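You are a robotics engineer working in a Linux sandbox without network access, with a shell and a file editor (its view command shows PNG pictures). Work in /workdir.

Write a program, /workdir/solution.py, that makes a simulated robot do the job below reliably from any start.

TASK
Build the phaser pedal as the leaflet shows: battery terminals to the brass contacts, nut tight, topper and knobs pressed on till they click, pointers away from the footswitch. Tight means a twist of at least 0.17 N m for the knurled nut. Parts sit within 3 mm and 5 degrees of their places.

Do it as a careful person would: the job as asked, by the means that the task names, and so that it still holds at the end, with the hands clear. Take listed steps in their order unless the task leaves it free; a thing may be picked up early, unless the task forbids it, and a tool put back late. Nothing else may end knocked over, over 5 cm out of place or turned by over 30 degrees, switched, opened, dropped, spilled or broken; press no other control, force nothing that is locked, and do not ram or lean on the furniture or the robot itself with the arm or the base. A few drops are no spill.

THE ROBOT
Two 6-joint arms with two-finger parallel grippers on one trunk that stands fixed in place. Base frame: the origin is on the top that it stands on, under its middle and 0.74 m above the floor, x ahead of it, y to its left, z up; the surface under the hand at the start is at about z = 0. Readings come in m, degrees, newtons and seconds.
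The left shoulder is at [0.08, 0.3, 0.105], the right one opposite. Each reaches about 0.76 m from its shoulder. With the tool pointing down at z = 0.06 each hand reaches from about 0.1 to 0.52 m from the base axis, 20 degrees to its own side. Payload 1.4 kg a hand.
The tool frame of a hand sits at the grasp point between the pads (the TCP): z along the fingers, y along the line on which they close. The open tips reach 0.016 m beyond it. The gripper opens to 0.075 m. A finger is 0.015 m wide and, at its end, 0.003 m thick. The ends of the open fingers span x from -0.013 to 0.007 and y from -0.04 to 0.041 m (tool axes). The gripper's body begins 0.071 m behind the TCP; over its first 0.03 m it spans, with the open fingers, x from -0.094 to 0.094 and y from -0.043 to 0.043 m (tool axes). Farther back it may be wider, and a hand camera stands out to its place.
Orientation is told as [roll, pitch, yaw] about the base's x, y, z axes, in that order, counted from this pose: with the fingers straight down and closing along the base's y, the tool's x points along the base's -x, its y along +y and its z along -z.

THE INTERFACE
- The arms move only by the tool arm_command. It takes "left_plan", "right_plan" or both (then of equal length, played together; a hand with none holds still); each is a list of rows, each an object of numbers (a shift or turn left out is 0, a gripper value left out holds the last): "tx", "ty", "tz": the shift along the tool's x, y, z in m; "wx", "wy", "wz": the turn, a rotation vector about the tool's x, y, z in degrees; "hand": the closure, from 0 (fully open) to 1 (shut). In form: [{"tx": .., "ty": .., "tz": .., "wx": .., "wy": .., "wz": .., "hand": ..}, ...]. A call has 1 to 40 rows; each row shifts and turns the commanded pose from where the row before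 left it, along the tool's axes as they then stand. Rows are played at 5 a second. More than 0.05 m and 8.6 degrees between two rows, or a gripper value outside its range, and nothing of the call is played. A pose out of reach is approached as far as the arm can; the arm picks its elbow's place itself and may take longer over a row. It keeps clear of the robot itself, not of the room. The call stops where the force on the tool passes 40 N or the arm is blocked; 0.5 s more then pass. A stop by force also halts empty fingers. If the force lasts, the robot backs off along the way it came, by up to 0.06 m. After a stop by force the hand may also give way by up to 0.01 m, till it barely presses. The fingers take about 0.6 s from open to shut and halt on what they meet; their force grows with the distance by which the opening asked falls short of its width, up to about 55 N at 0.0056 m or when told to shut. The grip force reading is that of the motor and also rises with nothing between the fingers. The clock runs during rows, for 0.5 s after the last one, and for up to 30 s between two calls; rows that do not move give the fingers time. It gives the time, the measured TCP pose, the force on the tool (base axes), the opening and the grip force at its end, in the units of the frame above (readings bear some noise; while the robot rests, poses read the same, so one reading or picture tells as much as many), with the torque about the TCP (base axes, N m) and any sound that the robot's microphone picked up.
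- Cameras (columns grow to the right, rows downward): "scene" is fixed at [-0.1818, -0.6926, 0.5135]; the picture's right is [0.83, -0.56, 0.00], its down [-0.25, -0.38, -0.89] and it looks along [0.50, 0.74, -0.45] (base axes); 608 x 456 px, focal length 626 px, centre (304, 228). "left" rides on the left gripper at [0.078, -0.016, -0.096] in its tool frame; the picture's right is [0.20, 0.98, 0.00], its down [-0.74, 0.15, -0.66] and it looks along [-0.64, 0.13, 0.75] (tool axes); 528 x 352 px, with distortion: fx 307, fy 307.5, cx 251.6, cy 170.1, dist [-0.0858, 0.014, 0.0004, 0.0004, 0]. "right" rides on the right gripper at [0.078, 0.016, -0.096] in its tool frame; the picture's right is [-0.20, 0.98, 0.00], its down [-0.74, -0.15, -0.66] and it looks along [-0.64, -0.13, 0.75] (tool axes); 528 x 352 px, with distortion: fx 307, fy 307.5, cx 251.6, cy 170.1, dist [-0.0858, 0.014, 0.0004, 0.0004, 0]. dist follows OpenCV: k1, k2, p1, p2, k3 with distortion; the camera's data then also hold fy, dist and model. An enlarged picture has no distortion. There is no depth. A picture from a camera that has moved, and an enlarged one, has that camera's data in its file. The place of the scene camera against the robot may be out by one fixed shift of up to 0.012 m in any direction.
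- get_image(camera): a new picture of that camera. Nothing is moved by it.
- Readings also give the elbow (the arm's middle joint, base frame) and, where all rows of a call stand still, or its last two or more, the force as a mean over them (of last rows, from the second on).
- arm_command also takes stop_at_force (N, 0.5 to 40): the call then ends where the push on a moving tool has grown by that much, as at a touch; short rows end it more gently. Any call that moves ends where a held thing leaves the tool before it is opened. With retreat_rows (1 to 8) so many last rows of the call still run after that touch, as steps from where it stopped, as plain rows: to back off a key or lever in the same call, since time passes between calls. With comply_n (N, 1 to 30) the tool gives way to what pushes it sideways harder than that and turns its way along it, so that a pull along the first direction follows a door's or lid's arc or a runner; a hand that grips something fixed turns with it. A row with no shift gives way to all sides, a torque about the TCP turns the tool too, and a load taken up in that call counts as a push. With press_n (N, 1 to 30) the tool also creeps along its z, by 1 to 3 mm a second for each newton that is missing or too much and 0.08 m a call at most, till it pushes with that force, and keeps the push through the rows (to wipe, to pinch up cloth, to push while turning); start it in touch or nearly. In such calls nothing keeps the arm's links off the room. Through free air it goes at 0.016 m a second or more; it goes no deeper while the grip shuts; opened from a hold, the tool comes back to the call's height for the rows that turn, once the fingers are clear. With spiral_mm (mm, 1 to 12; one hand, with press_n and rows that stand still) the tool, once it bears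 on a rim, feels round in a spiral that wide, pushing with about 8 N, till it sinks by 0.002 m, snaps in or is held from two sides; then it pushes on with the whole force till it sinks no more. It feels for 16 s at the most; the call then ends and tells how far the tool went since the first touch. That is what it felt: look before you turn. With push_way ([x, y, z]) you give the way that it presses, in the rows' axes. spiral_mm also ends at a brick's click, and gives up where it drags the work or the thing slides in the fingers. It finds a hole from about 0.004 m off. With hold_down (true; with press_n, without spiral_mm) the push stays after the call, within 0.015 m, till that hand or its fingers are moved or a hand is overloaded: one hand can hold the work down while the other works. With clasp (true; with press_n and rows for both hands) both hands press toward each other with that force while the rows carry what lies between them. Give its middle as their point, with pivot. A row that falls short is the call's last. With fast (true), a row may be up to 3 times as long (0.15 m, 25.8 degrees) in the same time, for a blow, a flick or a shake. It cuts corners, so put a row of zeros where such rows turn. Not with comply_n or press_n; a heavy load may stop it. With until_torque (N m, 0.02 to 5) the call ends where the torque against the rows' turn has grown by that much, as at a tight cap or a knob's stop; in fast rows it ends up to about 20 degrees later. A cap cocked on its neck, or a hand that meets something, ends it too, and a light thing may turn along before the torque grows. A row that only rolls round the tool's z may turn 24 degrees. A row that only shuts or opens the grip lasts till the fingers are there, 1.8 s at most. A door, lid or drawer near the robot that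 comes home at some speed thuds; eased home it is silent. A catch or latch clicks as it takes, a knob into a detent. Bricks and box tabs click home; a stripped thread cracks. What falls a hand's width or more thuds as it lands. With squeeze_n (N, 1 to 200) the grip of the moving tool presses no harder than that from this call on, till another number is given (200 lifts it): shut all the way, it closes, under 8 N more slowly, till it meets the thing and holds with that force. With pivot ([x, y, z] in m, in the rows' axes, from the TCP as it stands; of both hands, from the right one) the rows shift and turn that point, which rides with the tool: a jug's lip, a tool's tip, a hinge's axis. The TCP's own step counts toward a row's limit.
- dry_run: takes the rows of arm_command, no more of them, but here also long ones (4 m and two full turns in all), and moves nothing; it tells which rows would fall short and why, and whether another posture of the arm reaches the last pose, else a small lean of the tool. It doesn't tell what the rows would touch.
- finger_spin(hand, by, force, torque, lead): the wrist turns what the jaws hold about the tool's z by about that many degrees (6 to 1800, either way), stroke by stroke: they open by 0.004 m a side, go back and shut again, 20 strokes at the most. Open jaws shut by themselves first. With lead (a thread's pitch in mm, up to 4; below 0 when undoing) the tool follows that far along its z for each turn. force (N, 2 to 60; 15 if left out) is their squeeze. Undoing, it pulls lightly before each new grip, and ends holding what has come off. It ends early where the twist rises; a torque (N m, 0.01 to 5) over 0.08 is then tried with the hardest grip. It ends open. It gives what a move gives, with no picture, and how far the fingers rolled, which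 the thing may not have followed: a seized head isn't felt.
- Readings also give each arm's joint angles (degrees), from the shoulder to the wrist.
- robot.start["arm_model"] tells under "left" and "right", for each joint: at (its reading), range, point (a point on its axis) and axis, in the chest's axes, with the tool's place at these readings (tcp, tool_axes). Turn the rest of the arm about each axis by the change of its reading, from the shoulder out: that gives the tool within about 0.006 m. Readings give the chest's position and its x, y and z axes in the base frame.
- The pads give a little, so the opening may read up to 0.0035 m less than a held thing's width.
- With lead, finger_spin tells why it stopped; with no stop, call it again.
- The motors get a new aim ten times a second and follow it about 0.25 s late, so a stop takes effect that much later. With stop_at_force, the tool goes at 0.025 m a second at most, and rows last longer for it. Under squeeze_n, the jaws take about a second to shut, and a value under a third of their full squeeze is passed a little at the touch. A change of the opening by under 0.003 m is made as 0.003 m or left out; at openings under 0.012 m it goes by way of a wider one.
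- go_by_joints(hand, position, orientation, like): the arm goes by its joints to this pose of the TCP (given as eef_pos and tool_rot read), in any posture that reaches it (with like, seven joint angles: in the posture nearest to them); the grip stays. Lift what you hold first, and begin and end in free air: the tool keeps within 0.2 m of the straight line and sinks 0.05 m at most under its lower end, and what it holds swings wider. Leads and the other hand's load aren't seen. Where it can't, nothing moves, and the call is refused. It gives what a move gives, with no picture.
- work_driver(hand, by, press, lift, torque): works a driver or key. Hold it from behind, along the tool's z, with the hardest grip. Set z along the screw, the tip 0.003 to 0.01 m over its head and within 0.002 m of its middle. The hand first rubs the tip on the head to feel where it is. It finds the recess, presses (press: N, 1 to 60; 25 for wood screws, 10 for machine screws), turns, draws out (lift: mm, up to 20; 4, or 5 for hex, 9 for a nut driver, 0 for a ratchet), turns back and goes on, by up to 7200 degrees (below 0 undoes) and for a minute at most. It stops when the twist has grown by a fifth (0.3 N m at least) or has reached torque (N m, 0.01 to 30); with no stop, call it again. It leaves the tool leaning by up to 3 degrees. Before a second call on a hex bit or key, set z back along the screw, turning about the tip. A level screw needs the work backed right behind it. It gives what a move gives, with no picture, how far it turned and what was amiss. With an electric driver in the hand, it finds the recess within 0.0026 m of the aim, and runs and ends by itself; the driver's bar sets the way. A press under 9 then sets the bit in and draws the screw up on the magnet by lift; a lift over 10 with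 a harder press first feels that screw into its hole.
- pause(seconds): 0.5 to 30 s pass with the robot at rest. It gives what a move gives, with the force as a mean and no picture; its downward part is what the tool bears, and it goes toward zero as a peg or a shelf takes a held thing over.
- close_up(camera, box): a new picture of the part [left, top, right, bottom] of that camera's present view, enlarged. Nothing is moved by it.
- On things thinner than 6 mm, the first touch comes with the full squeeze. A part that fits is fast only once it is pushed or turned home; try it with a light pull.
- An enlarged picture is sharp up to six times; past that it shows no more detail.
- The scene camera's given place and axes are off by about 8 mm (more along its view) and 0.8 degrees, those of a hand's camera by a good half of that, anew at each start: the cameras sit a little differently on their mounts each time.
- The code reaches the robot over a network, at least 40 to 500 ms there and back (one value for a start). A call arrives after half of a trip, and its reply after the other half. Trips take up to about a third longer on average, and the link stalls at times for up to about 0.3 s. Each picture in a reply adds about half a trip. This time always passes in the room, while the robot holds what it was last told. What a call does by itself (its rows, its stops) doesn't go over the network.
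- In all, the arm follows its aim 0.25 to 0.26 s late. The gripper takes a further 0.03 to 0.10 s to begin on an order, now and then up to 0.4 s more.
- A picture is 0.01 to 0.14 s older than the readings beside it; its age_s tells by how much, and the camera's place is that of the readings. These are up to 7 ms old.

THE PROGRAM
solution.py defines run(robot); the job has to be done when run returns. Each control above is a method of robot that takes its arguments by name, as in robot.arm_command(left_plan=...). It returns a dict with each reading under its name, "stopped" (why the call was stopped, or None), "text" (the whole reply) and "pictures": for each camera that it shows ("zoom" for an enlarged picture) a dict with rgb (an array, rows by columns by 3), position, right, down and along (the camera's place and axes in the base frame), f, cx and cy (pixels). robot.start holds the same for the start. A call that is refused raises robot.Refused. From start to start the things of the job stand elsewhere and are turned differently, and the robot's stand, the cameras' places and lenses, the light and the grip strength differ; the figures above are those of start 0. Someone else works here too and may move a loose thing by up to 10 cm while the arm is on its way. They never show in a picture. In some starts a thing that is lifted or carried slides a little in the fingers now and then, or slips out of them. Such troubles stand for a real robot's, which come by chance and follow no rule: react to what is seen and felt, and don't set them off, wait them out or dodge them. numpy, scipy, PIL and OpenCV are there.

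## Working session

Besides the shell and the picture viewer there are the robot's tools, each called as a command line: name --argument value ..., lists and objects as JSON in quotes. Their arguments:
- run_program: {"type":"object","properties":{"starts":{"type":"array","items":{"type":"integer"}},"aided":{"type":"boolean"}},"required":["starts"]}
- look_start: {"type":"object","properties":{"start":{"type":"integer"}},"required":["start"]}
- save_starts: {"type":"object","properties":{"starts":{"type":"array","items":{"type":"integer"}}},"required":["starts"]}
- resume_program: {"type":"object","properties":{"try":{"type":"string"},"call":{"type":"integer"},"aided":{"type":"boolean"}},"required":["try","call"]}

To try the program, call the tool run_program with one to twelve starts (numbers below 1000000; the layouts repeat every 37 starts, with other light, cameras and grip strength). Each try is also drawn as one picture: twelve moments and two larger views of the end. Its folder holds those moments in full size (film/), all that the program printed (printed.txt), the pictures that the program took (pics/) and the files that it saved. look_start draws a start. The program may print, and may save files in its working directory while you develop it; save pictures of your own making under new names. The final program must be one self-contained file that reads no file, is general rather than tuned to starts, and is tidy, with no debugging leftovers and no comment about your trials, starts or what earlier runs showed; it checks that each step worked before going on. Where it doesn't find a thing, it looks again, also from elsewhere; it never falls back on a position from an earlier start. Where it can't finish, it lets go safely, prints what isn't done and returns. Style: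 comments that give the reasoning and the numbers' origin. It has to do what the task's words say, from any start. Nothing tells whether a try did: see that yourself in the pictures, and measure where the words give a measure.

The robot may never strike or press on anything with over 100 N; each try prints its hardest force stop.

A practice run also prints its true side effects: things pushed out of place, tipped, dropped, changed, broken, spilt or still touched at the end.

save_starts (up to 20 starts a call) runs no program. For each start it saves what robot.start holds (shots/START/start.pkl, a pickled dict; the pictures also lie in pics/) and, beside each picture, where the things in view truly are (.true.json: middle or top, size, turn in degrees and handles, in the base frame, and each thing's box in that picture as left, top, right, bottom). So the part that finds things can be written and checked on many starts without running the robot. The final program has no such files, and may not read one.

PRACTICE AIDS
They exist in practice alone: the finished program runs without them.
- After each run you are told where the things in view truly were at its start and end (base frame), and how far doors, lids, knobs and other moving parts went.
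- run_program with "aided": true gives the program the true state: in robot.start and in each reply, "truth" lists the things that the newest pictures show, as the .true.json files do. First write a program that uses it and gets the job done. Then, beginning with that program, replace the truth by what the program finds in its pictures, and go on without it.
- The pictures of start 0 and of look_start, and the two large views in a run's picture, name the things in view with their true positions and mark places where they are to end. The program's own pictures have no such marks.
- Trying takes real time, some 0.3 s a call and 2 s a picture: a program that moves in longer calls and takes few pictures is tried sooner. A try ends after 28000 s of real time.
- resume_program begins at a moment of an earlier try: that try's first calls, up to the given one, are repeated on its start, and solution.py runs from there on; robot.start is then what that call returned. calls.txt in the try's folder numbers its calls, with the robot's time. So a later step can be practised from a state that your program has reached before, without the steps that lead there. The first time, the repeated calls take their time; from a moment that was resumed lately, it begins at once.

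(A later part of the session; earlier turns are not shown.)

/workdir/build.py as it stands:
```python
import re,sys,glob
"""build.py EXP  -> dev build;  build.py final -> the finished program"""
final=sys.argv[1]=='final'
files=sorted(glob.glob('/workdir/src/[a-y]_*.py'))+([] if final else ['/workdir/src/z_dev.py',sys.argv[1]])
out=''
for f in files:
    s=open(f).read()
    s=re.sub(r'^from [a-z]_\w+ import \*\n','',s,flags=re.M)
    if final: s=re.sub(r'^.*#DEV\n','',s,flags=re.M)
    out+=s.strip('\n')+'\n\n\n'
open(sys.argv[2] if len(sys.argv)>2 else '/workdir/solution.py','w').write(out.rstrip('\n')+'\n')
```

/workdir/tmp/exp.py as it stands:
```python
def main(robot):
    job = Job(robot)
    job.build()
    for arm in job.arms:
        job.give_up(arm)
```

```bash
cd /workdir; cat src/f_eyes.py src/d_parts.py
```

```text
from d_parts import *
from e_arm import *


# ---------------------------------------------------------------------------------------------
# Seeing: a shape is slid over a picture till it locks on, then fitted in all six freedoms.
# ---------------------------------------------------------------------------------------------

def pixel_rates(picture, camera, at, points):
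    """How these points of a thing move in the picture (N x 2 x 6) with each step of its pose."""
    arms = points @ at[:3, :3].T
    local = apply(inv(camera), arms + at[:3, 3])
    slope = np.stack([camera[:3, k] - local[:, k, None] / local[:, 2:] * camera[:3, 2] for k in (0, 1)], 1)
    slope *= picture.f / local[:, 2, None, None]
    return np.concatenate([slope, np.radians(np.cross(arms[:, None], slope))], 2)


class Sighting:
    """One thing in one picture, expected at a pose with a doubt (6 x 6) as the camera sees it."""

    def __init__(self, picture, shape, expected, doubt, screens):
        self.picture, self.shape, self.screens = picture, shape, screens
        self.camera = picture.camera.pose()
        self.expected, self.doubt, self.at = expected, doubt + 1e-6 * np.eye(6), expected
        self.rough, self.match, self.length, self.whole = -1.0, 0.0, 0.0, 1.0

    def outline(self, spacing=4.0):
        return Outline(self.picture, self.camera, self.shape, self.at, self.screens, spacing)

    def surprise(self):
        step = gap(self.at, self.expected)
        return step @ np.linalg.solve(self.doubt, step)

    def lock(self, most=40):
        """Tries all likely shifts in the picture, for a few likely changes of size and turn."""
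        outline = self.outline(5.0)
        if len(outline.points) < 8:
            return self
        some = slice(None, None, 1 + len(outline.points) // 160)
        pixels, weights, normals = outline.pixels[some], outline.weights[some], outline.normals[some]
        rates = pixel_rates(self.picture, self.camera, self.at, outline.points[some])
        shift = rates.mean(0)
        shift_doubt = shift @ self.doubt @ shift.T
        to_step = self.doubt @ shift.T @ np.linalg.inv(shift_doubt)

        # The ways in which the outline may still change once its shift is given, largest first.
        values, vectors = np.linalg.eigh(self.doubt - to_step @ shift @ self.doubt)
        root = vectors * np.sqrt(np.maximum(values, 0))
        across = np.einsum("nk,nkj->nj", normals, rates) @ root
        _, sizes, ways = np.linalg.svd(across / np.sqrt(len(across)), full_matrices=False)
        # The edge maps forgive 2 pixels, so changes are tried 3 pixels apart.
        grids = [np.arange(-n, n + 1) * 3 / max(size, 1e-6) for size in sizes[:3] for n in [min(int(0.9 * size), 5)]]
        changes = np.stack(np.meshgrid(*grids), -1).reshape(-1, 3)
        changes = changes[np.argsort((changes ** 2).sum(1))[:most]]

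        here = shift @ gap(self.at, self.expected)
        reach = np.clip(np.ceil(3.5 * np.sqrt(np.diag(shift_doubt)) / 2), 2, MARGIN).astype(int)
        shifts = 2.0 * np.stack(np.meshgrid(*[np.arange(-n, n + 1) for n in reach]), -1)
        unlikely = np.einsum("...i,ij,...j", shifts + here, np.linalg.inv(shift_doubt), shifts + here)
        maps = self.picture.edge_maps()
        turns = np.round(np.arctan2(normals[:, 1], normals[:, 0]) / np.pi * 8).astype(int) % 8
        best, share = -np.inf, min(1.0, 2 * outline.length(self.picture) / outline.whole) ** 0.5
        for change in changes:
            step = root @ ways[:3].T @ change
            corners = np.clip(np.round((pixels + rates @ step - 0.5) / 2), 0, self.picture.size // 2 - 1)
            score = np.zeros(unlikely.shape, np.float32)
            for (u, v), turn, weight in zip(corners.astype(int) + MARGIN - reach, turns, weights / weights.sum()):
                score += np.float32(weight) * maps[turn, v:v + len(score), u:u + score.shape[1]]
            # A tenth more of the outline on edges outweighs a pose that is three deviations off.
            score = score * share - (unlikely + change @ change) / 90
            spot = np.unravel_index(score.argmax(), score.shape)
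            if score[spot] > best:
                best, best_step = score[spot], step + to_step @ shifts[spot]
        self.rough, self.at = float(best), nudge(self.at, best_step)
        return self

    def fit(self, spreads=(2.5, 1.5, 1.0)):
        """Draws the outline onto the nearest edges, heeding nearer ones (pixels) each round."""
        picture, firmness = self.picture, np.linalg.inv(self.doubt)
        for spread in spreads:
            outline = self.outline()
            if len(outline.points) < 8:
                self.match = self.length = 0.0
                return self
            scale = outline.depth / picture.f       # millimetres a pixel
            spread = np.maximum(spread, 0.15 / scale)
            outline.find_edges(picture, int(np.ceil(2.5 * spread.max())))
            # An edge is good to a third of a pixel and a tenth of a millimetre, and errs alike along 5 mm.
            worth = np.minimum(4 * scale / 5, 1) / (0.35 ** 2 + (0.1 / scale) ** 2)
            for _ in range(4):
                miss, weight = outline.match(picture.project(self.camera, apply(self.at, outline.points))[0], spread)
                rates = np.einsum("nk,nkj->nj", outline.normals,
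                                  pixel_rates(picture, self.camera, self.at, outline.points))
                self.sureness = rates.T @ (rates * (weight * worth)[:, None])
                pull = rates.T @ (weight * worth * miss) + firmness @ gap(self.expected, self.at)
                self.at = nudge(self.at, np.linalg.solve(self.sureness + firmness, pull))
        self.match = weight.sum() / outline.weights.sum()       # the share of the outline that lies on edges
        self.length, self.whole = outline.length(picture), outline.whole
        return self


class Thing(Frame):
    """A part of the kit. It rides on nothing, on a hand or on the pedal's base."""

    def __init__(self, belief, name, kind, arm=None, on=None, seat=None):
        super().__init__(belief, None, np.eye(4), np.ones(6))
        self.name, self.kind, self.arm = name, kind, arm
        self.on, self.seat = on, seat       # the part that takes it, and its pose there
        self.found = self.fast = self.done = False      # fast: clicked on or on its thread, not to be lifted again
        self.home = None                    # where it was picked up

    def goal(self):
        return self.on.pose() @ self.seat

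    def corners(self):
        return apply(self.pose(), self.kind.shape.corners())

    def miss(self):
        """The step from its seat to where it is, in the axes of the part that takes it."""
        return gap(inv(self.on.pose()) @ self.pose(), self.seat)

    def stand(self, at, spread, turn_spread):
        """Starts afresh, upright at about this place and heading: on its tray, or perhaps on the table."""
        height, height_spread = self.kind.stands
        self.put(None, pose((*at[:2, 3], height), yaw_of(at)), [spread, spread, height_spread, 0.15, 0.15, turn_spread])


def likeness(logs, colour):
    """From 0 to 1, how like a colour these are. The spreads cover colour casts, and shadows in brightness."""
    values = np.stack([logs[..., 0] - logs[..., 1], logs[..., 2] - logs[..., 1], logs[..., 1]], -1)
    return np.exp(-0.5 * (((values - colour) / (0.13, 0.17, 0.45)) ** 2).sum(-1)).astype(np.float32)


class Eyes:
    """Finds things in the hand cameras' pictures and keeps the belief up to date with them."""

    GOOD_MATCH = 0.58       # a right fit has 0.7 to 0.85 of its outline on edges, a wrong one 0.2 to 0.5

    def __init__(self, belief, arms, things):
        self.belief, self.arms, self.things = belief, arms, things

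    def screens(self, thing):
        """All that may hide a thing. The fingers are taken a little larger, as their shape is known less well."""
        return [(gripper_shape(arm.span()), arm.pose(), 0.8) for arm in self.arms] + \
               [(other.kind.shape, other.pose(), 0.15) for other in self.things if other.found and other is not thing]

    def learn(self, frame, camera, sighting, trust=1.0):
        """Hands a fit to the belief. A distance that is told from a size is no better than that size: 0.1 mm."""
        ray = sighting.at[:3, 3] - sighting.camera[:3, 3]
        flaws = np.diag([0.03, 0.03, 0.03, 0.1, 0.1, 0.1]) ** 2
        flaws[:3, :3] += np.outer(ray, ray) * (0.001 + 0.1 / np.ptp(sighting.shape.corners(), axis=0).max()) ** 2
        firmness = np.linalg.inv(sighting.doubt)
        soften = trust * np.linalg.inv(np.eye(6) + sighting.sureness @ flaws)
        pull = (sighting.sureness + firmness) @ gap(sighting.at, sighting.expected)
        sureness = soften @ sighting.sureness
        seen = inv(sighting.camera) @ nudge(sighting.expected, np.linalg.solve(sureness + firmness, soften @ pull))
        self.belief.learn(frame.rates_from(camera), sureness, lambda: gap(camera.pose() @ seen, frame.pose()))

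    def see_fingers(self, arm, picture):
        """The empty fingers show how the camera sits on its hand."""
        sighting = Sighting(picture, gripper_shape(arm.opening), arm.pose(), arm.doubt_from(arm.camera), [])
        if sighting.lock().fit().match > self.GOOD_MATCH:
            self.learn(arm, arm.camera, sighting, trust=0.1)
        trace(f"   fingers {arm.side} {sighting.match:.2f} s{sighting.surprise():.0f} {gap(arm.camera.local, arm.told_mount)}")  #DEV

    def see(self, picture, thing, moved=None):
        """Whether the picture shows a thing where it is believed to be, or within the spread moved of that.
        None where too little of that place is in view to tell."""
        doubt = thing.doubt_from(picture.camera) + (0 if moved is None else np.diag(np.square(moved)))
        sighting = Sighting(picture, thing.kind.shape, thing.pose(), doubt, self.screens(thing))
        outline = sighting.outline()
        # A small piece will do to follow a thing, but could lock on to something else from farther off.
        vague = np.sqrt(np.trace(doubt[:3, :3])) > 5
        if outline.length(picture) < max(30, (0.4 if vague else 0.08) * outline.whole):
            return None
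        if vague:
            sighting.lock()
        sighting.lock().fit()
        good = sighting.match > self.GOOD_MATCH and sighting.surprise() < 60
        trace(f"   see {thing.name} {picture.camera.parent.side[0]}{picture.number} {sighting.rough:.2f}/{sighting.match:.2f} s{sighting.surprise():.0f} len {sighting.length:.0f} d{gap(sighting.at, sighting.expected)}{'' if good else ' FAILED'}", picture, sighting)  #DEV
        if good:
            if moved is not None:
                thing.loosen(moved)
            self.learn(thing, picture.camera, sighting)
        return good

    def follow(self, picture, thing):
        """As see, but allows for a thing that has been shoved, or has slid in the fingers."""
        seen = self.see(picture, thing)
        if seen is False:
            seen = bool(self.see(picture, thing, [5, 5, 0, 0, 0, 4] if thing.parent is None else [3, 3, 3, 5, 5, 5]))
        return seen

    def look(self, arm, *things, round_about=None):
        """Takes a picture, enlarged on some points or else on the first thing, and follows the things in it."""
        if round_about is None:
            round_about = things[0].corners()
        margin = 6 + 2 * np.sqrt(np.trace(things[0].doubt_from(arm.camera)[:3, :3]))
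        picture = arm.picture(arm.box_round(round_about, margin))
        return [self.follow(picture, thing) for thing in things]

    def spots(self, picture, thing, screens):
        """The places, likeliest first, where the picture has a patch of a thing's colour within the arms' reach."""
        kind, camera = thing.kind, picture.camera.pose()
        height = kind.stands[0] + kind.mark[2]
        pixels = np.stack(np.meshgrid(*[np.arange(0, n, 2) for n in picture.size]), -1)
        rays = np.dstack([(pixels - picture.centre) / picture.f, np.ones(pixels.shape[:2])]) @ camera[:3, :3].T
        depth = (height - camera[2, 3]) / np.minimum(rays[..., 2], -1e-3)
        places = camera[:3, 3] + rays * depth[..., None]
        free = (places[..., 0] > 80) & (places[..., 0] < 480) & (np.abs(places[..., 1]) < 430)
        for shape, at, _ in screens[:len(self.arms)]:
            free[free] = ~shape.hides(apply(inv(at), camera[:3, 3]), apply(inv(at), places[free]), 1.0)
        if not free.any():
            return
        like = likeness(picture.log[::2, ::2], kind.colour) * free
        wide = kind.patch * picture.f / np.median(depth[free]) / 2
        score = cv2.GaussianBlur(like, (0, 0), wide / 4) - 0.7 * cv2.GaussianBlur(like, (0, 0), wide)
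        # Round things are quick to try, and a cream knob on its pale tray stands out little.
        for _ in range(6 if kind.period else 25):
            spot = np.unravel_index(score.argmax(), score.shape)
            if score[spot] < 0.07:
                return
            cv2.circle(score, spot[::-1], int(wide), 0, -1)
            if not any(other.found and other is not thing and norm(other.pose()[:2, 3] - places[spot][:2]) < 12
                       for other in self.things):
                yield places[spot]

    def pointer_turn(self, picture, kind, sighting):
        """By how much a knob's pointer is turned from its fitted pose; None where no such pointer shows."""
        points = np.stack([ring(0, 0, 17, radius, 120) for radius in (2.5, 3.5, 4.5, 5.5)])
        light = sample(picture.log, picture.project(sighting.camera, apply(sighting.at, points))[0])[..., 1].mean(0)
        contrast = kind.pointer * (light - np.median(light))
        if contrast.max() < 0.2 or contrast.max() < -1.5 * contrast.min():
            return None
        weights = np.maximum(contrast - contrast.max() / 2, 0)
        return np.degrees(np.angle(weights @ np.exp(2j * np.pi * np.arange(120) / 120)))

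    def coloured(self, picture, kind, sighting):
        """Whether a fitted thing has its colour over a fair share, and is dark where it should be."""
        def logs(middle, reach):
            points = np.stack(np.meshgrid(*np.linspace(np.subtract(middle, reach), np.add(middle, reach), 5).T), -1)
            return sample(picture.log, picture.project(sighting.camera, apply(sighting.at, points.reshape(-1, 3)))[0])

        patch = logs(kind.mark, kind.patch / 3)
        like = likeness(patch, kind.colour)
        if kind.dark:
            places = apply(sighting.at, kind.dark)
            shown = picture.inside(picture.project(sighting.camera, places)[0])
            for shape, at, _ in sighting.screens:
                shown &= ~shape.hides(apply(inv(at), sighting.camera[:3, 3]), apply(inv(at), places), 2.0)
            reds = [np.median(logs(place, 1.5)[:, 0]) for place in np.array(kind.dark)[shown]]
            if not reds or np.median(reds) > np.average(patch[:, 0], weights=like + 1e-9) - 0.3:
                return False
        trace(f"       colour {np.quantile(like, [0.75, 0.85, 0.95])} {np.median(patch[np.argsort(-like)[:20]] @ np.array([[1, 0, 0], [-1, -1, 1], [0, 1, 0]]), 0)}", level=3)  #DEV
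        return np.quantile(like, 0.85) > 0.25

    def guesses(self, picture, thing):
        """Fits of a thing, standing upright and turned any way, at the spots of its colour; the best first."""
        kind, screens, fits = thing.kind, self.screens(thing), []
        for place in self.spots(picture, thing, screens):
            tries = []
            for turn in np.arange(0, kind.period, 12) if kind.period else [0]:
                at = pose(place, turn) @ pose(-np.array(kind.mark))
                thing.stand(at, kind.patch / 3, 4)
                doubt = thing.doubt_from(picture.camera)
                tries.append(Sighting(picture, kind.shape, thing.pose(), doubt, screens).lock(most=9))
            # A part that is nearly alike when turned gives several peaks; each of them gets a fit.
            rough = np.array([sighting.rough for sighting in tries])
            fits += [tries[k] for k in np.nonzero(rough >= np.maximum(np.roll(rough, 1), np.roll(rough, -1)))[0]]
        good = []
        for sighting in sorted(fits, key=lambda s: -s.rough)[:7 if kind.period else 12]:
            sighting.lock().fit()
            turn = self.pointer_turn(picture, kind, sighting) if kind.pointer else 0
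            if kind.dark and not self.coloured(picture, kind, sighting):
                turn = 180
            if turn:
                sighting.at = sighting.expected = sighting.at @ pose(yaw=turn)
                sighting.fit()
            trace(f"     try {thing.name} {sighting.rough:.2f}/{sighting.match:.2f} {sighting.length / sighting.whole:.2f} {turn} {self.coloured(picture, kind, sighting)} {sighting.at[:3, 3]} {yaw_of(sighting.at):.0f}", level=2)  #DEV
            if (sighting.match > self.GOOD_MATCH and sighting.length > 0.7 * sighting.whole and turn is not None
                    and self.coloured(picture, kind, sighting)):
                good.append(sighting)
        return sorted(good, key=lambda s: -s.match - s.rough)

    def search(self, arm, picture, thing):
        """Looks for a thing anywhere in a picture. What seems to be it is made sure of in an enlargement."""
        thing.found, tried = False, []
        for guess in self.guesses(picture, thing):
            if len(tried) > 1 or any(norm(guess.at[:2, 3] - place) < 15 for place in tried):
                continue
            tried.append(guess.at[:2, 3])
            near = arm.picture(arm.box_round(apply(guess.at, thing.kind.shape.corners()), 12))
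            for best in self.guesses(near, thing)[:1]:
                if best.match > self.GOOD_MATCH + 0.05 and best.rough > 0.25:
                    best.at = best.at @ pose(yaw=wrap(yaw_of(best.at), thing.kind.period or 360) - yaw_of(best.at))
                    thing.stand(best.at, 50, 10)
                    best.expected, best.doubt = thing.pose(), thing.doubt_from(arm.camera)
                    self.learn(thing, arm.camera, best.fit((1.5, 1.0)))
                    trace(f"   found {thing.name} {arm.side[0]}{near.number} {best.rough:.2f}/{best.match:.2f} at {thing.pose()[:3, 3]} {yaw_of(thing.pose()):.1f}", near, best)  #DEV
                    thing.found = True
                    return True
        return False
from a_geom import *


# ---------------------------------------------------------------------------------------------
# The kit. Sizes are measured from enlarged pictures of the parts. Each part's origin is the
# middle of its underside; x runs from the footswitch to the knobs and y to the left of that.
# ---------------------------------------------------------------------------------------------

PLATE = 5.5                                     # the base plate's top, on which jacks, battery and shell stand
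JACK_SEATS = [(28.0, -14.2), (28.0, 14.2)]
BATTERY_SEAT = (-19.0, 0.0)
STANDOFFS, STANDOFF_TOP, PIN_TOP = (3.0, 60.0), 25.6, 32.5
BOARD_X = 31.5
FOOTSWITCH_X, BUSHING_TOP, PLUNGER_TOP = -49.0, 57.3, 66.0
POTS = [(19.0, 0.0), (46.0, -14.0), (46.0, 14.0)]      # MIX, DEPTH, SPEED
SHAFT_TOP = 59.6
SHELL_HEIGHT = 42.0
TOPPER_FOOT, KNOB_FOOT = 57.9, 48.9             # where these sit once they have clicked


def add_pocket(shape, x, y, half_x, half_y, top, wall=2.06, bevel=1.12):
    outer = [rect(x - half_x, x + half_x, y - half_y, y + half_y, z) for z in (PLATE, top)]
    inner = [rect(x - half_x + wall, x + half_x - wall, y - half_y + wall, y + half_y - wall, z)
             for z in (PLATE, top - bevel)]
    for outline, weight in zip(outer + inner, (0.7, 1, 0.5, 1)):
        shape.loop(outline, weight)
    for k in range(4):
        shape.solid(*[outline[[k, (k + 1) % 4]] for outline in outer + inner])


def base_shape():
    shape = Shape()
    shape.box(-74.8, 74.8, -31.8, 31.8, 0, PLATE, (0.3, 0, 1))
    for x, y in JACK_SEATS:
        add_pocket(shape, x, y, 10.33, 11.34, 10.47)
    add_pocket(shape, *BATTERY_SEAT, 15.53, 25.58, 11.44)
    for side in (-1, 1):
        x = BATTERY_SEAT[0] + side * 6.53
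        shape.box(x - 3, x + 3, -24.9, -23.9, 11, 17.4, (0, 1, 1))
        for y in (-22.5, 22.5):
            x = side * 65.5
            shape.box(x - 3.07, x + 3.07, y - 3.07, y + 3.07, PLATE, 19.4)
            shape.prism(rect(x - 3.07, x + 3.07, y - 3.07, y + 3.07, 19.4),
                        rect(x - 1.1, x + 1.1, y - 1.1, y + 1.1, 21.5), (0, 0.5, 0.5))
    for x in STANDOFFS:
        shape.prism(ring(x, 0, PLATE, 4.18, 6), ring(x, 0, 24.3, 4.18, 6))
        shape.solid(ring(x, 0, 24.3, 4.18, 6), ring(x, 0, STANDOFF_TOP, 3.3, 6))
        shape.post(x, 0, STANDOFF_TOP, PIN_TOP - 1.5, 1.83, (0, 1, 0))
    x = FOOTSWITCH_X
    shape.box(x - 8.27, x + 8.27, -8.67, 8.67, PLATE, 42.5)
    shape.post(x, 0, 42.5, 55.4, 5.97, (1, 1, 0.5))
    shape.solid(ring(x, 0, 55.4, 5.97), ring(x, 0, BUSHING_TOP, 4.9))
    shape.post(x, 0, BUSHING_TOP, 64.1, 4.0, (0.5, 1, 0.5))
    shape.prism(ring(x, 0, 64.1, 4.0), ring(x, 0, 65.4, 3.03), (0, 0, 1))
    return shape


def jack_shape():
    shape, nose = Shape(), Shape()
    shape.box(-8, 8, -9, 9, 0, 19.5)
    nose.post(0, 0, 0, 8.7, 5)
    nose.loop(ring(0, 0, 8.7, 3))
    return shape.add(nose, pose((0, -9, 10.2), roll=90))


def battery_shape():
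    shape = Shape()
    shape.box(-12.8, 12.8, -21.1, 22.5, 0, 16.3)
    shape.loop([[-12.8, -11.4, 0], [-12.8, -11.4, 16.3], [12.8, -11.4, 16.3], [12.8, -11.4, 0]], closed=False)
    return shape


def board_shape():
    shape = Shape()
    shape.box(-34, 34, -23, 23, 0, 1.6, (0.5, 0, 1))
    for x in STANDOFFS:
        shape.loop(ring(x - BOARD_X, 0, 1.6, 2.69, 16))
    for x, y in POTS:
        x -= BOARD_X
        shape.post(x, y, 1.6, 9.8, 7.8)
        shape.prism(ring(x, y, 9.8, 7.8), ring(x, y, 11.2, 6.83), (0, 0, 0.7))
        shape.post(x, y, 11.2, 22.3, 4.23)
        shape.post(x, y, 22.3, 33, 3, (0.5, 1, 0.5))
        shape.prism(ring(x, y, 33, 3), ring(x, y, 34, 2), (0, 0, 0.7))
    shape.box(-27.1, -9.3, 12.1, 19.9, 1.6, 5.6)
    return shape


def shell_shape():
    shape = Shape()
    shape.box(-72, 72, -29.1, 29.1, 0, SHELL_HEIGHT)
    shape.loop(ring(FOOTSWITCH_X, 0, SHELL_HEIGHT, 6.57))
    for x, y in POTS:
        shape.loop(ring(x, y, SHELL_HEIGHT, 4.96))
    for y in (-29.1, 29.1):
        shape.loop([[21.6, y, 0], [21.6, y, 17.3], [34.3, y, 17.3], [34.3, y, 0]], closed=False)
    return shape


def nut_shape():
    shape = Shape()
    shape.prism(ring(0, 0, 0, 12.63, 12), ring(0, 0, 9, 12.63, 12), (1, 0.3, 1))
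    shape.loop(ring(0, 0, 9, 6.38))
    return shape


def topper_shape():
    shape = Shape()
    shape.post(0, 0, 0, 12, 10)
    shape.solid(ring(0, 0, 12, 10), ring(0, 0, 13.5, 6))
    return shape


def knob_shape():
    shape = Shape()
    shape.post(0, 0, 0, 16, 8)
    shape.prism(ring(0, 0, 16, 8), ring(0, 0, 17, 7), (0, 0, 0.7))
    shape.loop(rect(0.85, 7.5, -1, 1, 17.1), 2)
    return shape


def gripper_shape(opening):
    return shaped_gripper(round(float(opening), 1))


@lru_cache(maxsize=16)
def shaped_gripper(opening):
    """The two fingers, which flare away from the camera, and the body behind them (tool axes)."""
    levels = [rect(-3.4, 7.6, -0.45, 1.54, 16), rect(-27.6, 8.0, 0.37, 6.42, -12.9),
              rect(-45.4, 9.4, 1.0, 14.76, -35), rect(-59.8, 9.5, 1.48, 21.29, -52)]
    finger, shape = Shape(), Shape()
    for k in range(3):
        finger.prism(levels[k], levels[k + 1], (k == 0, 1, 0))
    finger.solid(levels[3], rect(-94, 12, 1.5, 26, -71))
    for side in (-1, 1):
        shape.add(finger, np.diag([1, side, 1, 1]) @ pose((0, opening / 2, 0)))
    shape.solid(rect(-94, 20, -43, 43, -71), rect(-94, 20, -43, 43, -160))
    return shape


@dataclass(eq=False)
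class Kind:
    """What is known beforehand of one kind of part."""
    shape: Shape
    colour: tuple           # log red/green, log blue/green and log green, as Picture.log has them
    mark: tuple             # a point at which that colour shows
    patch: float            # about how wide the colour is there
    dark: tuple = ()        # points that are darker than that colour, and tell which way round it is
    period: float = 360     # the turn after which it looks the same; 0 where it is round
    pointer: int = 0        # 1 where it has a light pointer, -1 where a dark one
    stands: tuple = (6.0, 3.0)      # the height of its underside, give or take: on its tray or else on the table
    width: float = 0.0      # across the faces by which it is held
    hold: tuple = ()        # where the fingertips go
    turns: tuple = (0, 180)     # the headings with which a hand can hold it
    squeeze: float = 25.0   # newtons
    entry: float = 0.0      # how far above its seat it first meets the pedal
    rest: float = 0.0       # how far above its seat it stops under a light push
    snaps: bool = False


ANY_WAY = range(-165, 181, 15)
BASE = Kind(base_shape(), (-0.26, 0.46, 4.3), (FOOTSWITCH_X, 0, 25), 18, stands=(1.5, 0.3))
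JACK = Kind(jack_shape(), (0.07, -0.09, 4.15), (0, 0, 15), 16,
            width=16, hold=(0, 0, 9), turns=(-90, 90), entry=5.0)
BATTERY = Kind(battery_shape(), (0.39, -0.84, 4.9), (0, 5, 12), 26, dark=((0, -16, 16.5),),
               width=44.2, hold=(0, 0.7, 11), entry=6.0)
BOARD = Kind(board_shape(), (-0.38, -0.43, 4.6), (0, 0, 1.6), 46, stands=(15.0, 7.5),
             width=46, hold=(15, 0, -3.5), entry=PIN_TOP - STANDOFF_TOP)
SHELL = Kind(shell_shape(), (0.32, 0.47, 4.25), (0, 0, 36), 80,
             dark=tuple((x, y, SHELL_HEIGHT) for x, y in POTS + [(FOOTSWITCH_X, 0)]),
             width=58.2, hold=(0, 0, 16), entry=23.0)
NUT = Kind(nut_shape(), (0.30, -0.68, 4.3), (0, 0, 7), 22, period=30,
           width=24.0, hold=(0, 0, 1.8), turns=ANY_WAY, squeeze=50, entry=19.0, rest=6.4)
TOPPER = Kind(topper_shape(), (0.24, -1.15, 5.05), (0, 0, 12), 18, period=0,
              width=20, hold=(0, 0, 3), turns=ANY_WAY, squeeze=50, entry=9.0, rest=1.3, snaps=True)
KNOB = dict(shape=knob_shape(), mark=(0, 0, 17), patch=14, period=0,
            width=16, hold=(0, 0, 5), turns=ANY_WAY, squeeze=50, entry=10.8, rest=1.0, snaps=True)
BLACK_KNOB = Kind(colour=(0.07, -0.10, 4.05), pointer=1, **KNOB)
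CREAM_KNOB = Kind(colour=(0.12, -0.22, 5.15), pointer=-1, **KNOB)
RED_KNOB = Kind(colour=(0.98, -0.15, 4.15), pointer=1, **KNOB)
```

```bash
cd /workdir; cat src/a_geom.py src/b_edges.py src/c_belief.py
```

```text
from dataclasses import dataclass, replace
from functools import lru_cache
from itertools import product

import cv2
import numpy as np
from scipy.spatial import ConvexHull
from scipy.spatial.transform import Rotation


# ---------------------------------------------------------------------------------------------
# Poses. Everything inside the program is in millimetres and degrees; a pose is a 4 x 4 matrix.
# ---------------------------------------------------------------------------------------------

def pose(place=(0, 0, 0), yaw=0.0, pitch=0.0, roll=0.0):
    out = np.eye(4)
    out[:3, :3] = Rotation.from_euler("xyz", [roll, pitch, yaw], degrees=True).as_matrix()
    out[:3, 3] = place
    return out


def inv(a):
    out = np.eye(4)
    out[:3, :3] = a[:3, :3].T
    out[:3, 3] = -a[:3, :3].T @ a[:3, 3]
    return out


def apply(a, points):
    return np.asarray(points, float) @ a[:3, :3].T + a[:3, 3]


def nudge(a, step):
    """The pose shifted by step[:3] and turned about its own origin by step[3:] (outer axes)."""
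    out = a.copy()
    out[:3, 3] += step[:3]
    out[:3, :3] = cv2.Rodrigues(np.radians(np.asarray(step[3:], float)))[0] @ a[:3, :3]
    return out


def gap(a, b):
    """The step that nudges b into a."""
    turn = Rotation.from_matrix(a[:3, :3] @ b[:3, :3].T).as_rotvec(degrees=True)
    return np.r_[a[:3, 3] - b[:3, 3], turn]


def wrap(angle, period=360.0):
    return (angle + period / 2) % period - period / 2


def yaw_of(a):
    """The heading of a pose, taken from its y axis so that it also serves a hand that points down."""
    return np.degrees(np.arctan2(-a[0, 1], a[1, 1]))


def tilt_of(a):
    return np.degrees(np.arccos(np.clip(a[2, 2], -1, 1)))


def lifted(a, height):
    return nudge(a, [0, 0, height, 0, 0, 0])


def norm(v):
    return float(np.linalg.norm(v))


# The tool's axes with the fingers straight down, closing along y.
DOWN = np.diag([-1.0, 1.0, -1.0, 1.0])


def hand_pose(place, yaw=0.0, pitch=0.0, roll=0.0):
    """A tool pose: fingers down, leaning by pitch and roll in its own heading yaw."""
    return pose(place, yaw, pitch, roll) @ DOWN


# ---------------------------------------------------------------------------------------------
# Shapes: the edges that a thing shows in a picture, and convex solids that hide what is behind.
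# ---------------------------------------------------------------------------------------------

def ring(x, y, z, radius, sides=24, phase=0.0):
    angle = np.radians(phase) + np.arange(sides) * 2 * np.pi / sides
    return np.c_[x + radius * np.cos(angle), y + radius * np.sin(angle), np.full(sides, float(z))]


def rect(x0, x1, y0, y1, z):
    return np.array([[x0, y0, z], [x1, y0, z], [x1, y1, z], [x0, y1, z]], float)


class Shape:
    def __init__(self):
        self.lines = []     # (start, end, weight) of every sharp edge
        self.tubes = []     # (start, end, radius, weight): their outline depends on the view
        self.solids = []    # corner points of convex solids
        self._planes = None

    def loop(self, points, weight=1.0, closed=True):
        points = np.asarray(points, float)
        ends = np.roll(points, -1, 0) if closed else points[1:]
        self.lines += [(a, b, weight) for a, b in zip(points, ends)]

    def solid(self, *points):
        self.solids.append(np.vstack(points))

    def prism(self, low, high, weights=(1, 1, 1)):
        """A convex solid between two outlines; the weights are of its lower, upright and upper edges."""
        self.solid(low, high)
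        if weights[0]:
            self.loop(low, weights[0])
        if weights[1]:
            self.lines += [(a, b, weights[1]) for a, b in zip(low, high)]
        if weights[2]:
            self.loop(high, weights[2])

    def box(self, x0, x1, y0, y1, z0, z1, weights=(1, 1, 1)):
        self.prism(rect(x0, x1, y0, y1, z0), rect(x0, x1, y0, y1, z1), weights)

    def post(self, x, y, z0, z1, radius, weights=(1, 1, 1)):
        """An upright cylinder."""
        self.prism(ring(x, y, z0, radius), ring(x, y, z1, radius), (weights[0], 0, weights[2]))
        self.tubes.append((np.array([x, y, z0], float), np.array([x, y, z1], float), radius, weights[1]))

    def add(self, other, at):
        """Builds another shape in at a pose; returns the whole."""
        self.lines += [(apply(at, a), apply(at, b), w) for a, b, w in other.lines]
        self.tubes += [(apply(at, a), apply(at, b), r, w) for a, b, r, w in other.tubes]
        self.solids += [apply(at, s) for s in other.solids]
        self._planes = None
        return self

    def corners(self):
        """The corners of the box round it."""
        points = np.vstack(self.solids)
        return np.stack(np.meshgrid(*zip(points.min(0), points.max(0))), -1).reshape(-1, 3)

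    def segments(self, eye):
        """Starts, ends and weights of all edges as seen from the point eye, hidden ones included."""
        found = list(self.lines)
        for a, b, radius, weight in self.tubes:
            axis = (b - a) / norm(b - a)
            toward = (eye - a) - axis * ((eye - a) @ axis)
            cos = min(radius / norm(toward), 1.0)
            toward = toward / norm(toward)
            for side in (-1, 1):
                out = radius * (cos * toward + side * np.sqrt(1 - cos * cos) * np.cross(axis, toward))
                found.append((a + out, b + out, weight))
        if not found:
            return np.zeros((0, 3)), np.zeros((0, 3)), np.zeros(0)
        return tuple(np.array(column, float) for column in zip(*found))

    def hides(self, eye, points, grow=-0.12):
        """Which points lie behind or in a solid. Shrunk a little, a solid leaves its own edges in view."""
        if self._planes is None:
            self._planes = []
            for corners in self.solids:
                middle = corners.mean(0)
                planes = np.unique(ConvexHull(corners).equations.round(6), axis=0)
                self._planes.append((planes, middle, np.linalg.norm(corners - middle, axis=1).max()))
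        rays = points - eye
        length2 = (rays * rays).sum(1)
        hidden = np.zeros(len(points), bool)
        for planes, middle, radius in self._planes:
            to_middle = middle - eye
            miss2 = to_middle @ to_middle - (rays @ to_middle) ** 2 / length2
            near = np.nonzero((miss2 < (radius + 2 * abs(grow)) ** 2) & ~hidden)[0]
            if not len(near):
                continue
            rate = rays[near] @ planes[:, :3].T
            rate[np.abs(rate) < 1e-9] = 1e-9
            cross = -(planes[:, :3] @ eye + planes[:, 3] - grow) / rate
            enter = np.where(rate < 0, cross, 0).max(1)
            leave = np.where(rate > 0, cross, 1).min(1)
            hidden[near] = enter < leave
        return hidden
from a_geom import *


# ---------------------------------------------------------------------------------------------
# Pictures, and fitting shapes to their edges.
# ---------------------------------------------------------------------------------------------

MARGIN = 70     # the farthest shift of an outline in a search, in half pixels


class Picture:
    """A picture without distortion, and the frame of the camera that took it."""

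    def __init__(self, data, camera):
        self.camera = camera
        self.rgb = np.ascontiguousarray(data["rgb"])
        self.f, self.centre = float(data["f"]), np.array([data["cx"], data["cy"]]) - 0.5
        self.size = np.array(self.rgb.shape[1::-1])
        # In logarithms an edge is as strong in a shadow as in the light; the offset calms the grain.
        self.log = np.log(cv2.GaussianBlur(self.rgb.astype(np.float32), (0, 0), 0.8) + 24.0)
        # But the lens blurs the light itself: only there does an edge stay in its place.
        self.light = cv2.GaussianBlur((self.rgb.astype(np.float32) / 255) ** 1.8, (0, 0), 0.8)
        self._maps = None
        self.number = data.get("number", 0)     #DEV

    def project(self, camera, points):
        local = apply(inv(camera), points)
        depth = np.maximum(local[..., 2], 1e-3)
        return self.centre + self.f * local[..., :2] / depth[..., None], depth

    def inside(self, pixels, margin=3):
        return np.all((pixels >= margin) & (pixels <= self.size - 1 - margin), axis=-1)

    def edge_maps(self):
        """At half size, for each of eight directions: how surely such an edge is near, less the clutter there."""
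        if self._maps is None:
            gx, gy = cv2.Sobel(self.log, -1, 1, 0) / 8, cv2.Sobel(self.log, -1, 0, 1) / 8
            maps = []
            for angle in np.arange(8) * np.pi / 8:
                cos, sin = np.float32(np.cos(angle)), np.float32(np.sin(angle))
                slope = np.linalg.norm(cos * gx + sin * gy, axis=2) - np.linalg.norm(cos * gy - sin * gx, axis=2)
                slope = np.maximum(slope, 0) ** 2
                near = cv2.GaussianBlur(cv2.dilate(slope / (slope + 0.03 ** 2), np.ones((3, 3))), (0, 0), 1.2)
                maps.append(cv2.resize(near, tuple(self.size // 2), interpolation=cv2.INTER_AREA))
            maps = np.array(maps)
            self._maps = np.pad(maps - 0.7 * maps.mean(0), ((0, 0), (MARGIN, MARGIN), (MARGIN, MARGIN)))
        return self._maps


def sample(image, pixels):
    """The image's values at pixel positions of any leading shape."""
    flat = pixels.reshape(-1, 2).astype(np.float32)
    count, width = len(flat), 1024
    grid = np.zeros((-(-max(count, 1) // width) * width, 2), np.float32)
    grid[:count] = flat
    values = cv2.remap(image, grid.reshape(-1, width, 2), None, cv2.INTER_LINEAR, borderMode=cv2.BORDER_REPLICATE)
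    return values.reshape((-1,) + image.shape[2:])[:count].reshape(pixels.shape[:-1] + image.shape[2:])


class Outline:
    """Points a few pixels apart on the edges of one thing that a picture should show."""

    def __init__(self, picture, camera, shape, at, screens, spacing=4.0):
        eye = apply(inv(at), camera[:3, 3])
        starts, ends, weights = shape.segments(eye)
        a, depth_a = picture.project(camera, apply(at, starts))
        b, depth_b = picture.project(camera, apply(at, ends))
        length = np.linalg.norm(b - a, axis=1) * (np.minimum(depth_a, depth_b) > 20) * (weights > 0)
        count = np.minimum(np.ceil(length / spacing), 300).astype(int)
        index = np.repeat(np.arange(len(count)), count)
        part = (np.arange(count.sum()) - np.repeat(np.cumsum(count) - count, count) + 0.5) / count[index]
        points = starts[index] + part[:, None] * (ends - starts)[index]
        world = apply(at, points)
        pixels, depth = picture.project(camera, world)
        keep = ~shape.hides(eye, points)
        weights = (weights * np.minimum(length / np.maximum(count, 1) / spacing, 1))[index]
        self.spacing = spacing
        self.whole = max(spacing * (weights * depth)[keep].sum() / picture.f, 1.0)      # mm, were nothing in the way
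        keep &= picture.inside(pixels)
        for other, other_at, grow in screens:
            back = inv(other_at)
            keep[keep] = ~other.hides(apply(back, camera[:3, 3]), apply(back, world[keep]), grow)
        self.index, self.part = index[keep], part[keep]     #DEV
        self.points, self.pixels, self.depth, self.weights = points[keep], pixels[keep], depth[keep], weights[keep]
        along = (b - a)[index[keep]] / length[index[keep], None]
        self.normals = np.c_[-along[:, 1], along[:, 0]]

    def length(self, picture):
        """How much of it is in view, in millimetres."""
        return self.spacing * (self.weights * self.depth).sum() / picture.f

    def profiles(self, picture, reach):
        """The edge strength across each point, in pixel steps from -reach to reach."""
        steps = np.arange(-reach - 1, reach + 2)
        across = self.pixels[:, None] + steps[None, :, None] * self.normals[:, None]
        along = np.c_[self.normals[:, 1], -self.normals[:, 0]][:, None] * 1.5
        before, here, after = (sample(picture.log, across + k * along) for k in (-1, 0, 1))
        mean = (before + here + after) / 3
        slope = np.linalg.norm(mean[:, 2:] - mean[:, :-2], axis=2) / 2
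        # An edge that runs across the expected one does not count.
        askew = np.linalg.norm(after - before, axis=2)[:, 1:-1] / 3
        return np.maximum(slope - askew, 0) * picture.inside(across[:, 1:-1], 1)

    def find_edges(self, picture, reach, most=4):
        """Notes, for each point, where the strongest edges across it lie and how much they are trusted."""
        strength = self.profiles(picture, reach + 1)
        left, mid, right = strength[:, :-2], strength[:, 1:-1], strength[:, 2:]
        peaks = np.where((mid >= left) & (mid > right), mid, 0)
        best = np.argsort(-peaks, axis=1)[:, :most]
        peaks = np.take_along_axis(peaks, best, 1)
        # Each edge is placed at the middle of the steepest part of the light's slope there.
        steps = (best - reach)[..., None] + np.arange(-2.5, 2.6, 0.5)
        light = sample(picture.light, self.pixels[:, None, None] + steps[..., None] * self.normals[:, None, None])
        slope = np.linalg.norm(light[:, :, 2:] - light[:, :, :-2], axis=-1)
        steep = np.maximum(slope - 0.7 * slope[..., 1:-1].max(-1, keepdims=True), 0) + 1e-9
        self.found = (self.pixels * self.normals).sum(1)[:, None] + (steep * steps[..., 1:-1]).sum(-1) / steep.sum(-1)
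        # Grain makes slopes of about 0.01 a pixel; from 0.04 on an edge is surely one.
        self.trust = peaks ** 2 / (peaks ** 2 + 0.03 ** 2)

    def match(self, pixels, spread):
        """The distance from each point to its likeliest edge, and the weight of that match."""
        miss = self.found - (pixels * self.normals).sum(1)[:, None]
        belief = self.trust * np.exp(-0.5 * (miss / np.reshape(spread, (-1, 1))) ** 2)
        total = belief.sum(1)
        return (belief * miss).sum(1) / (total + 1e-12), self.weights * total / (total + 0.15)
from a_geom import *


# ---------------------------------------------------------------------------------------------
# What is believed about the arms, the cameras and the things: one Kalman filter for all of it.
# Since the errors are tied together, a part's place as seen from a hand is known much better
# than the place of either, and every picture also calibrates the arm that took it.
# ---------------------------------------------------------------------------------------------

class Belief:
    def __init__(self):
        self.cov = np.zeros((0, 0))
        self.owners = []

    def claim(self, spread, correct):
        """Adds six unknowns with these standard deviations; correct(step) applies a change to them."""
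        slot = slice(len(self.cov), len(self.cov) + 6)
        self.cov = np.pad(self.cov, (0, 6))
        self.owners.append((slot, correct))
        self.fade(slot, 0, spread)
        return slot

    def fade(self, slot, kept, spread):
        """Keeps a share of what is known of six unknowns and adds fresh doubt."""
        self.cov[slot] *= kept
        self.cov[:, slot] *= kept
        self.cov[slot, slot] += np.diag(np.square(spread))

    def learn(self, rates, sureness, miss):
        """Takes in a fitted pose. miss() is the step still wanting to it, sureness the fit's information."""
        tied = self.cov @ rates.T
        doubt = rates @ tied
        for _ in range(3):      # repeated, because turns of a few degrees are not quite linear
            step = tied @ np.linalg.solve(doubt + 1e-9 * np.eye(len(doubt)), miss())
            for slot, correct in self.owners:
                correct(step[slot])
        self.cov -= tied @ np.linalg.solve(np.eye(len(doubt)) + sureness @ doubt, sureness) @ tied.T
        self.cov = (self.cov + self.cov.T) / 2


def lever(arm):
    """How a step of a body shows at a point that lies by arm from its origin."""
    out = np.eye(6)
    out[:3, 3:] = np.radians(np.cross(np.eye(3), arm)).T
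    return out


class Uncertain:
    """Something with a pose(), and with rates() that tell how this changes with each unknown of the belief."""

    def rates_from(self, other):
        """The rates of its pose as another sees it."""
        return self.rates() - lever(self.pose()[:3, 3] - other.pose()[:3, 3]) @ other.rates()

    def doubt_from(self, other):
        rates = self.rates_from(other)
        return rates @ self.belief.cov @ rates.T


class Frame(Uncertain):
    """Something that stands free or rides on a parent."""

    def __init__(self, belief, parent, local, spread):
        self.belief, self.parent, self.local = belief, parent, local
        self.slot = belief.claim(spread, self.correct)

    def correct(self, step):
        self.local = nudge(self.local, step)

    def pose(self):
        return self.local if self.parent is None else self.parent.pose() @ self.local

    def rates(self):
        if self.parent is None:
            out = np.zeros((6, len(self.belief.cov)))
            out[:, self.slot] = np.eye(6)
            return out
        on = self.parent.pose()
        out = lever(on[:3, :3] @ self.local[:3, 3]) @ self.parent.rates()
        out[:, self.slot] += np.kron(np.eye(2), on[:3, :3])
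        return out

    def put(self, parent, local, spread):
        """Starts afresh from a new pose."""
        self.parent, self.local = parent, local
        self.belief.fade(self.slot, 0, spread)

    def hand_to(self, parent, spread):
        """Stays where it is, give or take the spread, but rides on another parent from now on."""
        before, now = self.rates(), self.pose()
        self.parent, self.local = parent, now if parent is None else inv(parent.pose()) @ now
        after = self.rates()
        own = after[:, self.slot].copy()
        after[:, self.slot] = 0
        change = np.eye(len(self.belief.cov))
        change[self.slot] = own.T @ (before - after)
        self.belief.cov = change @ self.belief.cov @ change.T
        self.loosen(spread)

    def loosen(self, spread):
        self.belief.fade(self.slot, 1, spread)
```

```bash
cd /workdir; python3 build.py tmp/exp.py; time timeout 560 python3 tmp/mock2.py 0 2>&1 | tail -40; nproc; free -g
```

```text
0 471 162 right -90/0 | left  90/0 | batte 0/0 | circu 0/0 | shell 0/0 | nut 0/0 | toppe 0/0 | black 0/0 | red k 0/0 | cream 0/0
1 409 134 right -90/0 | left  90/0 | batte 0/0 | circu 0/0 | shell 0/0 | nut 0/0 | toppe 0/0 | black 0/0
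2 462 162 right -90/0 | left  90/0 | batte 0/0 | circu 0/0 | shell 0/0 | nut 0/0 | toppe 0/0 | black 0/0 | red k 0/0 | cream 0/0
3 408 134 right -90/0 | left  90/0 | batte 0/0 | circu 0/0 | shell 0/0 | nut 0/0 | toppe 0/0 | black 0/0
4 468 162 right -90/0 | left  90/0 | batte 0/0 | circu 0/0 | shell 0/0 | nut 0/0 | toppe 0/0 | black 0/0 | red k 0/0 | cream 0/0
5 465 162 right -90/0 | left  90/0 | batte 0/0 | circu 0/0 | shell 0/0 | nut 0/0 | toppe 0/0 | black 0/0 | red k 0/0 | cream 0/0
6 469 162 right -90/0 | left  90/0 | batte 0/0 | circu 0/0 | shell 0/0 | nut 0/0 | toppe 0/0 | black 0/0 | red k 0/0 | cream 0/0
7 463 162 right -90/-5 | left  90/0 | batte 0/0 | circu 0/0 | shell 0/0 | nut 0/0 | toppe 0/0 | black 0/0 | red k 0/0 | cream 0/0
8 465 162 right -90/0 | left  90/0 | batte 0/0 | circu 0/-5 | shell 0/0 | nut 0/0 | toppe 0/0 | black 0/0 | red k 0/0 | cream 0/0
9 472 162 right -90/0 | left  90/0 | batte 0/0 | circu 0/0 | shell 0/0 | nut 0/0 | toppe 0/0 | black 0/0 | red k 0/0 | cream 0/0
10 466 162 right -90/-5 | left  90/0 | batte 0/0 | circu 0/-5 | shell 0/0 | nut 0/0 | toppe 0/0 | black 0/0 | red k 0/0 | cream 0/0
11 407 134 right -90/0 | left  90/0 | batte 0/0 | circu 0/0 | shell 0/0 | nut 0/0 | black 0/0 | red k 0/0
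12 469 162 right -90/0 | left  90/0 | batte 0/0 | circu 0/0 | shell 0/0 | nut 0/0 | toppe 0/0 | black 0/0 | red k 0/0 | cream 0/0
13 344 106 right -90/0 | left  90/0 | batte 0/0 | circu 0/0 | shell 0/0 | nut 0/0
14 467 162 right -90/0 | left  90/0 | batte 0/0 | circu 0/0 | shell 0/0 | nut 0/0 | toppe 0/0 | black 0/0 | red k 0/0 | cream 0/0
15 466 162 right -90/0 | left  90/0 | batte 0/0 | circu 0/0 | shell 0/0 | nut 0/0 | toppe 0/0 | black 0/0 | red k 0/0 | cream 0/0
16 405 134 right -90/0 | left  90/0 | batte 0/0 | circu 0/0 | shell 0/0 | nut 0/0 | toppe 0/0 | black 0/0
17 466 162 right -90/0 | left  90/0 | batte 0/0 | circu 0/-5 | shell 0/0 | nut 0/0 | toppe 0/0 | black 0/0 | red k 0/0 | cream 0/0
18 346 106 right -90/0 | left  90/0 | batte 0/0 | circu 0/0 | shell 0/0 | nut 0/0
19 464 162 right -90/0 | left  90/0 | batte 0/0 | circu 0/0 | shell 0/0 | nut 0/0 | toppe 0/0 | black 0/0 | red k 0/0 | cream 0/0
2
               total        used        free      shared  buff/cache   available
Mem:               3           0           3           0           0           3
Swap:              0           0           0
real	1m5.949s
user	1m37.555s
sys	0m0.217s
```

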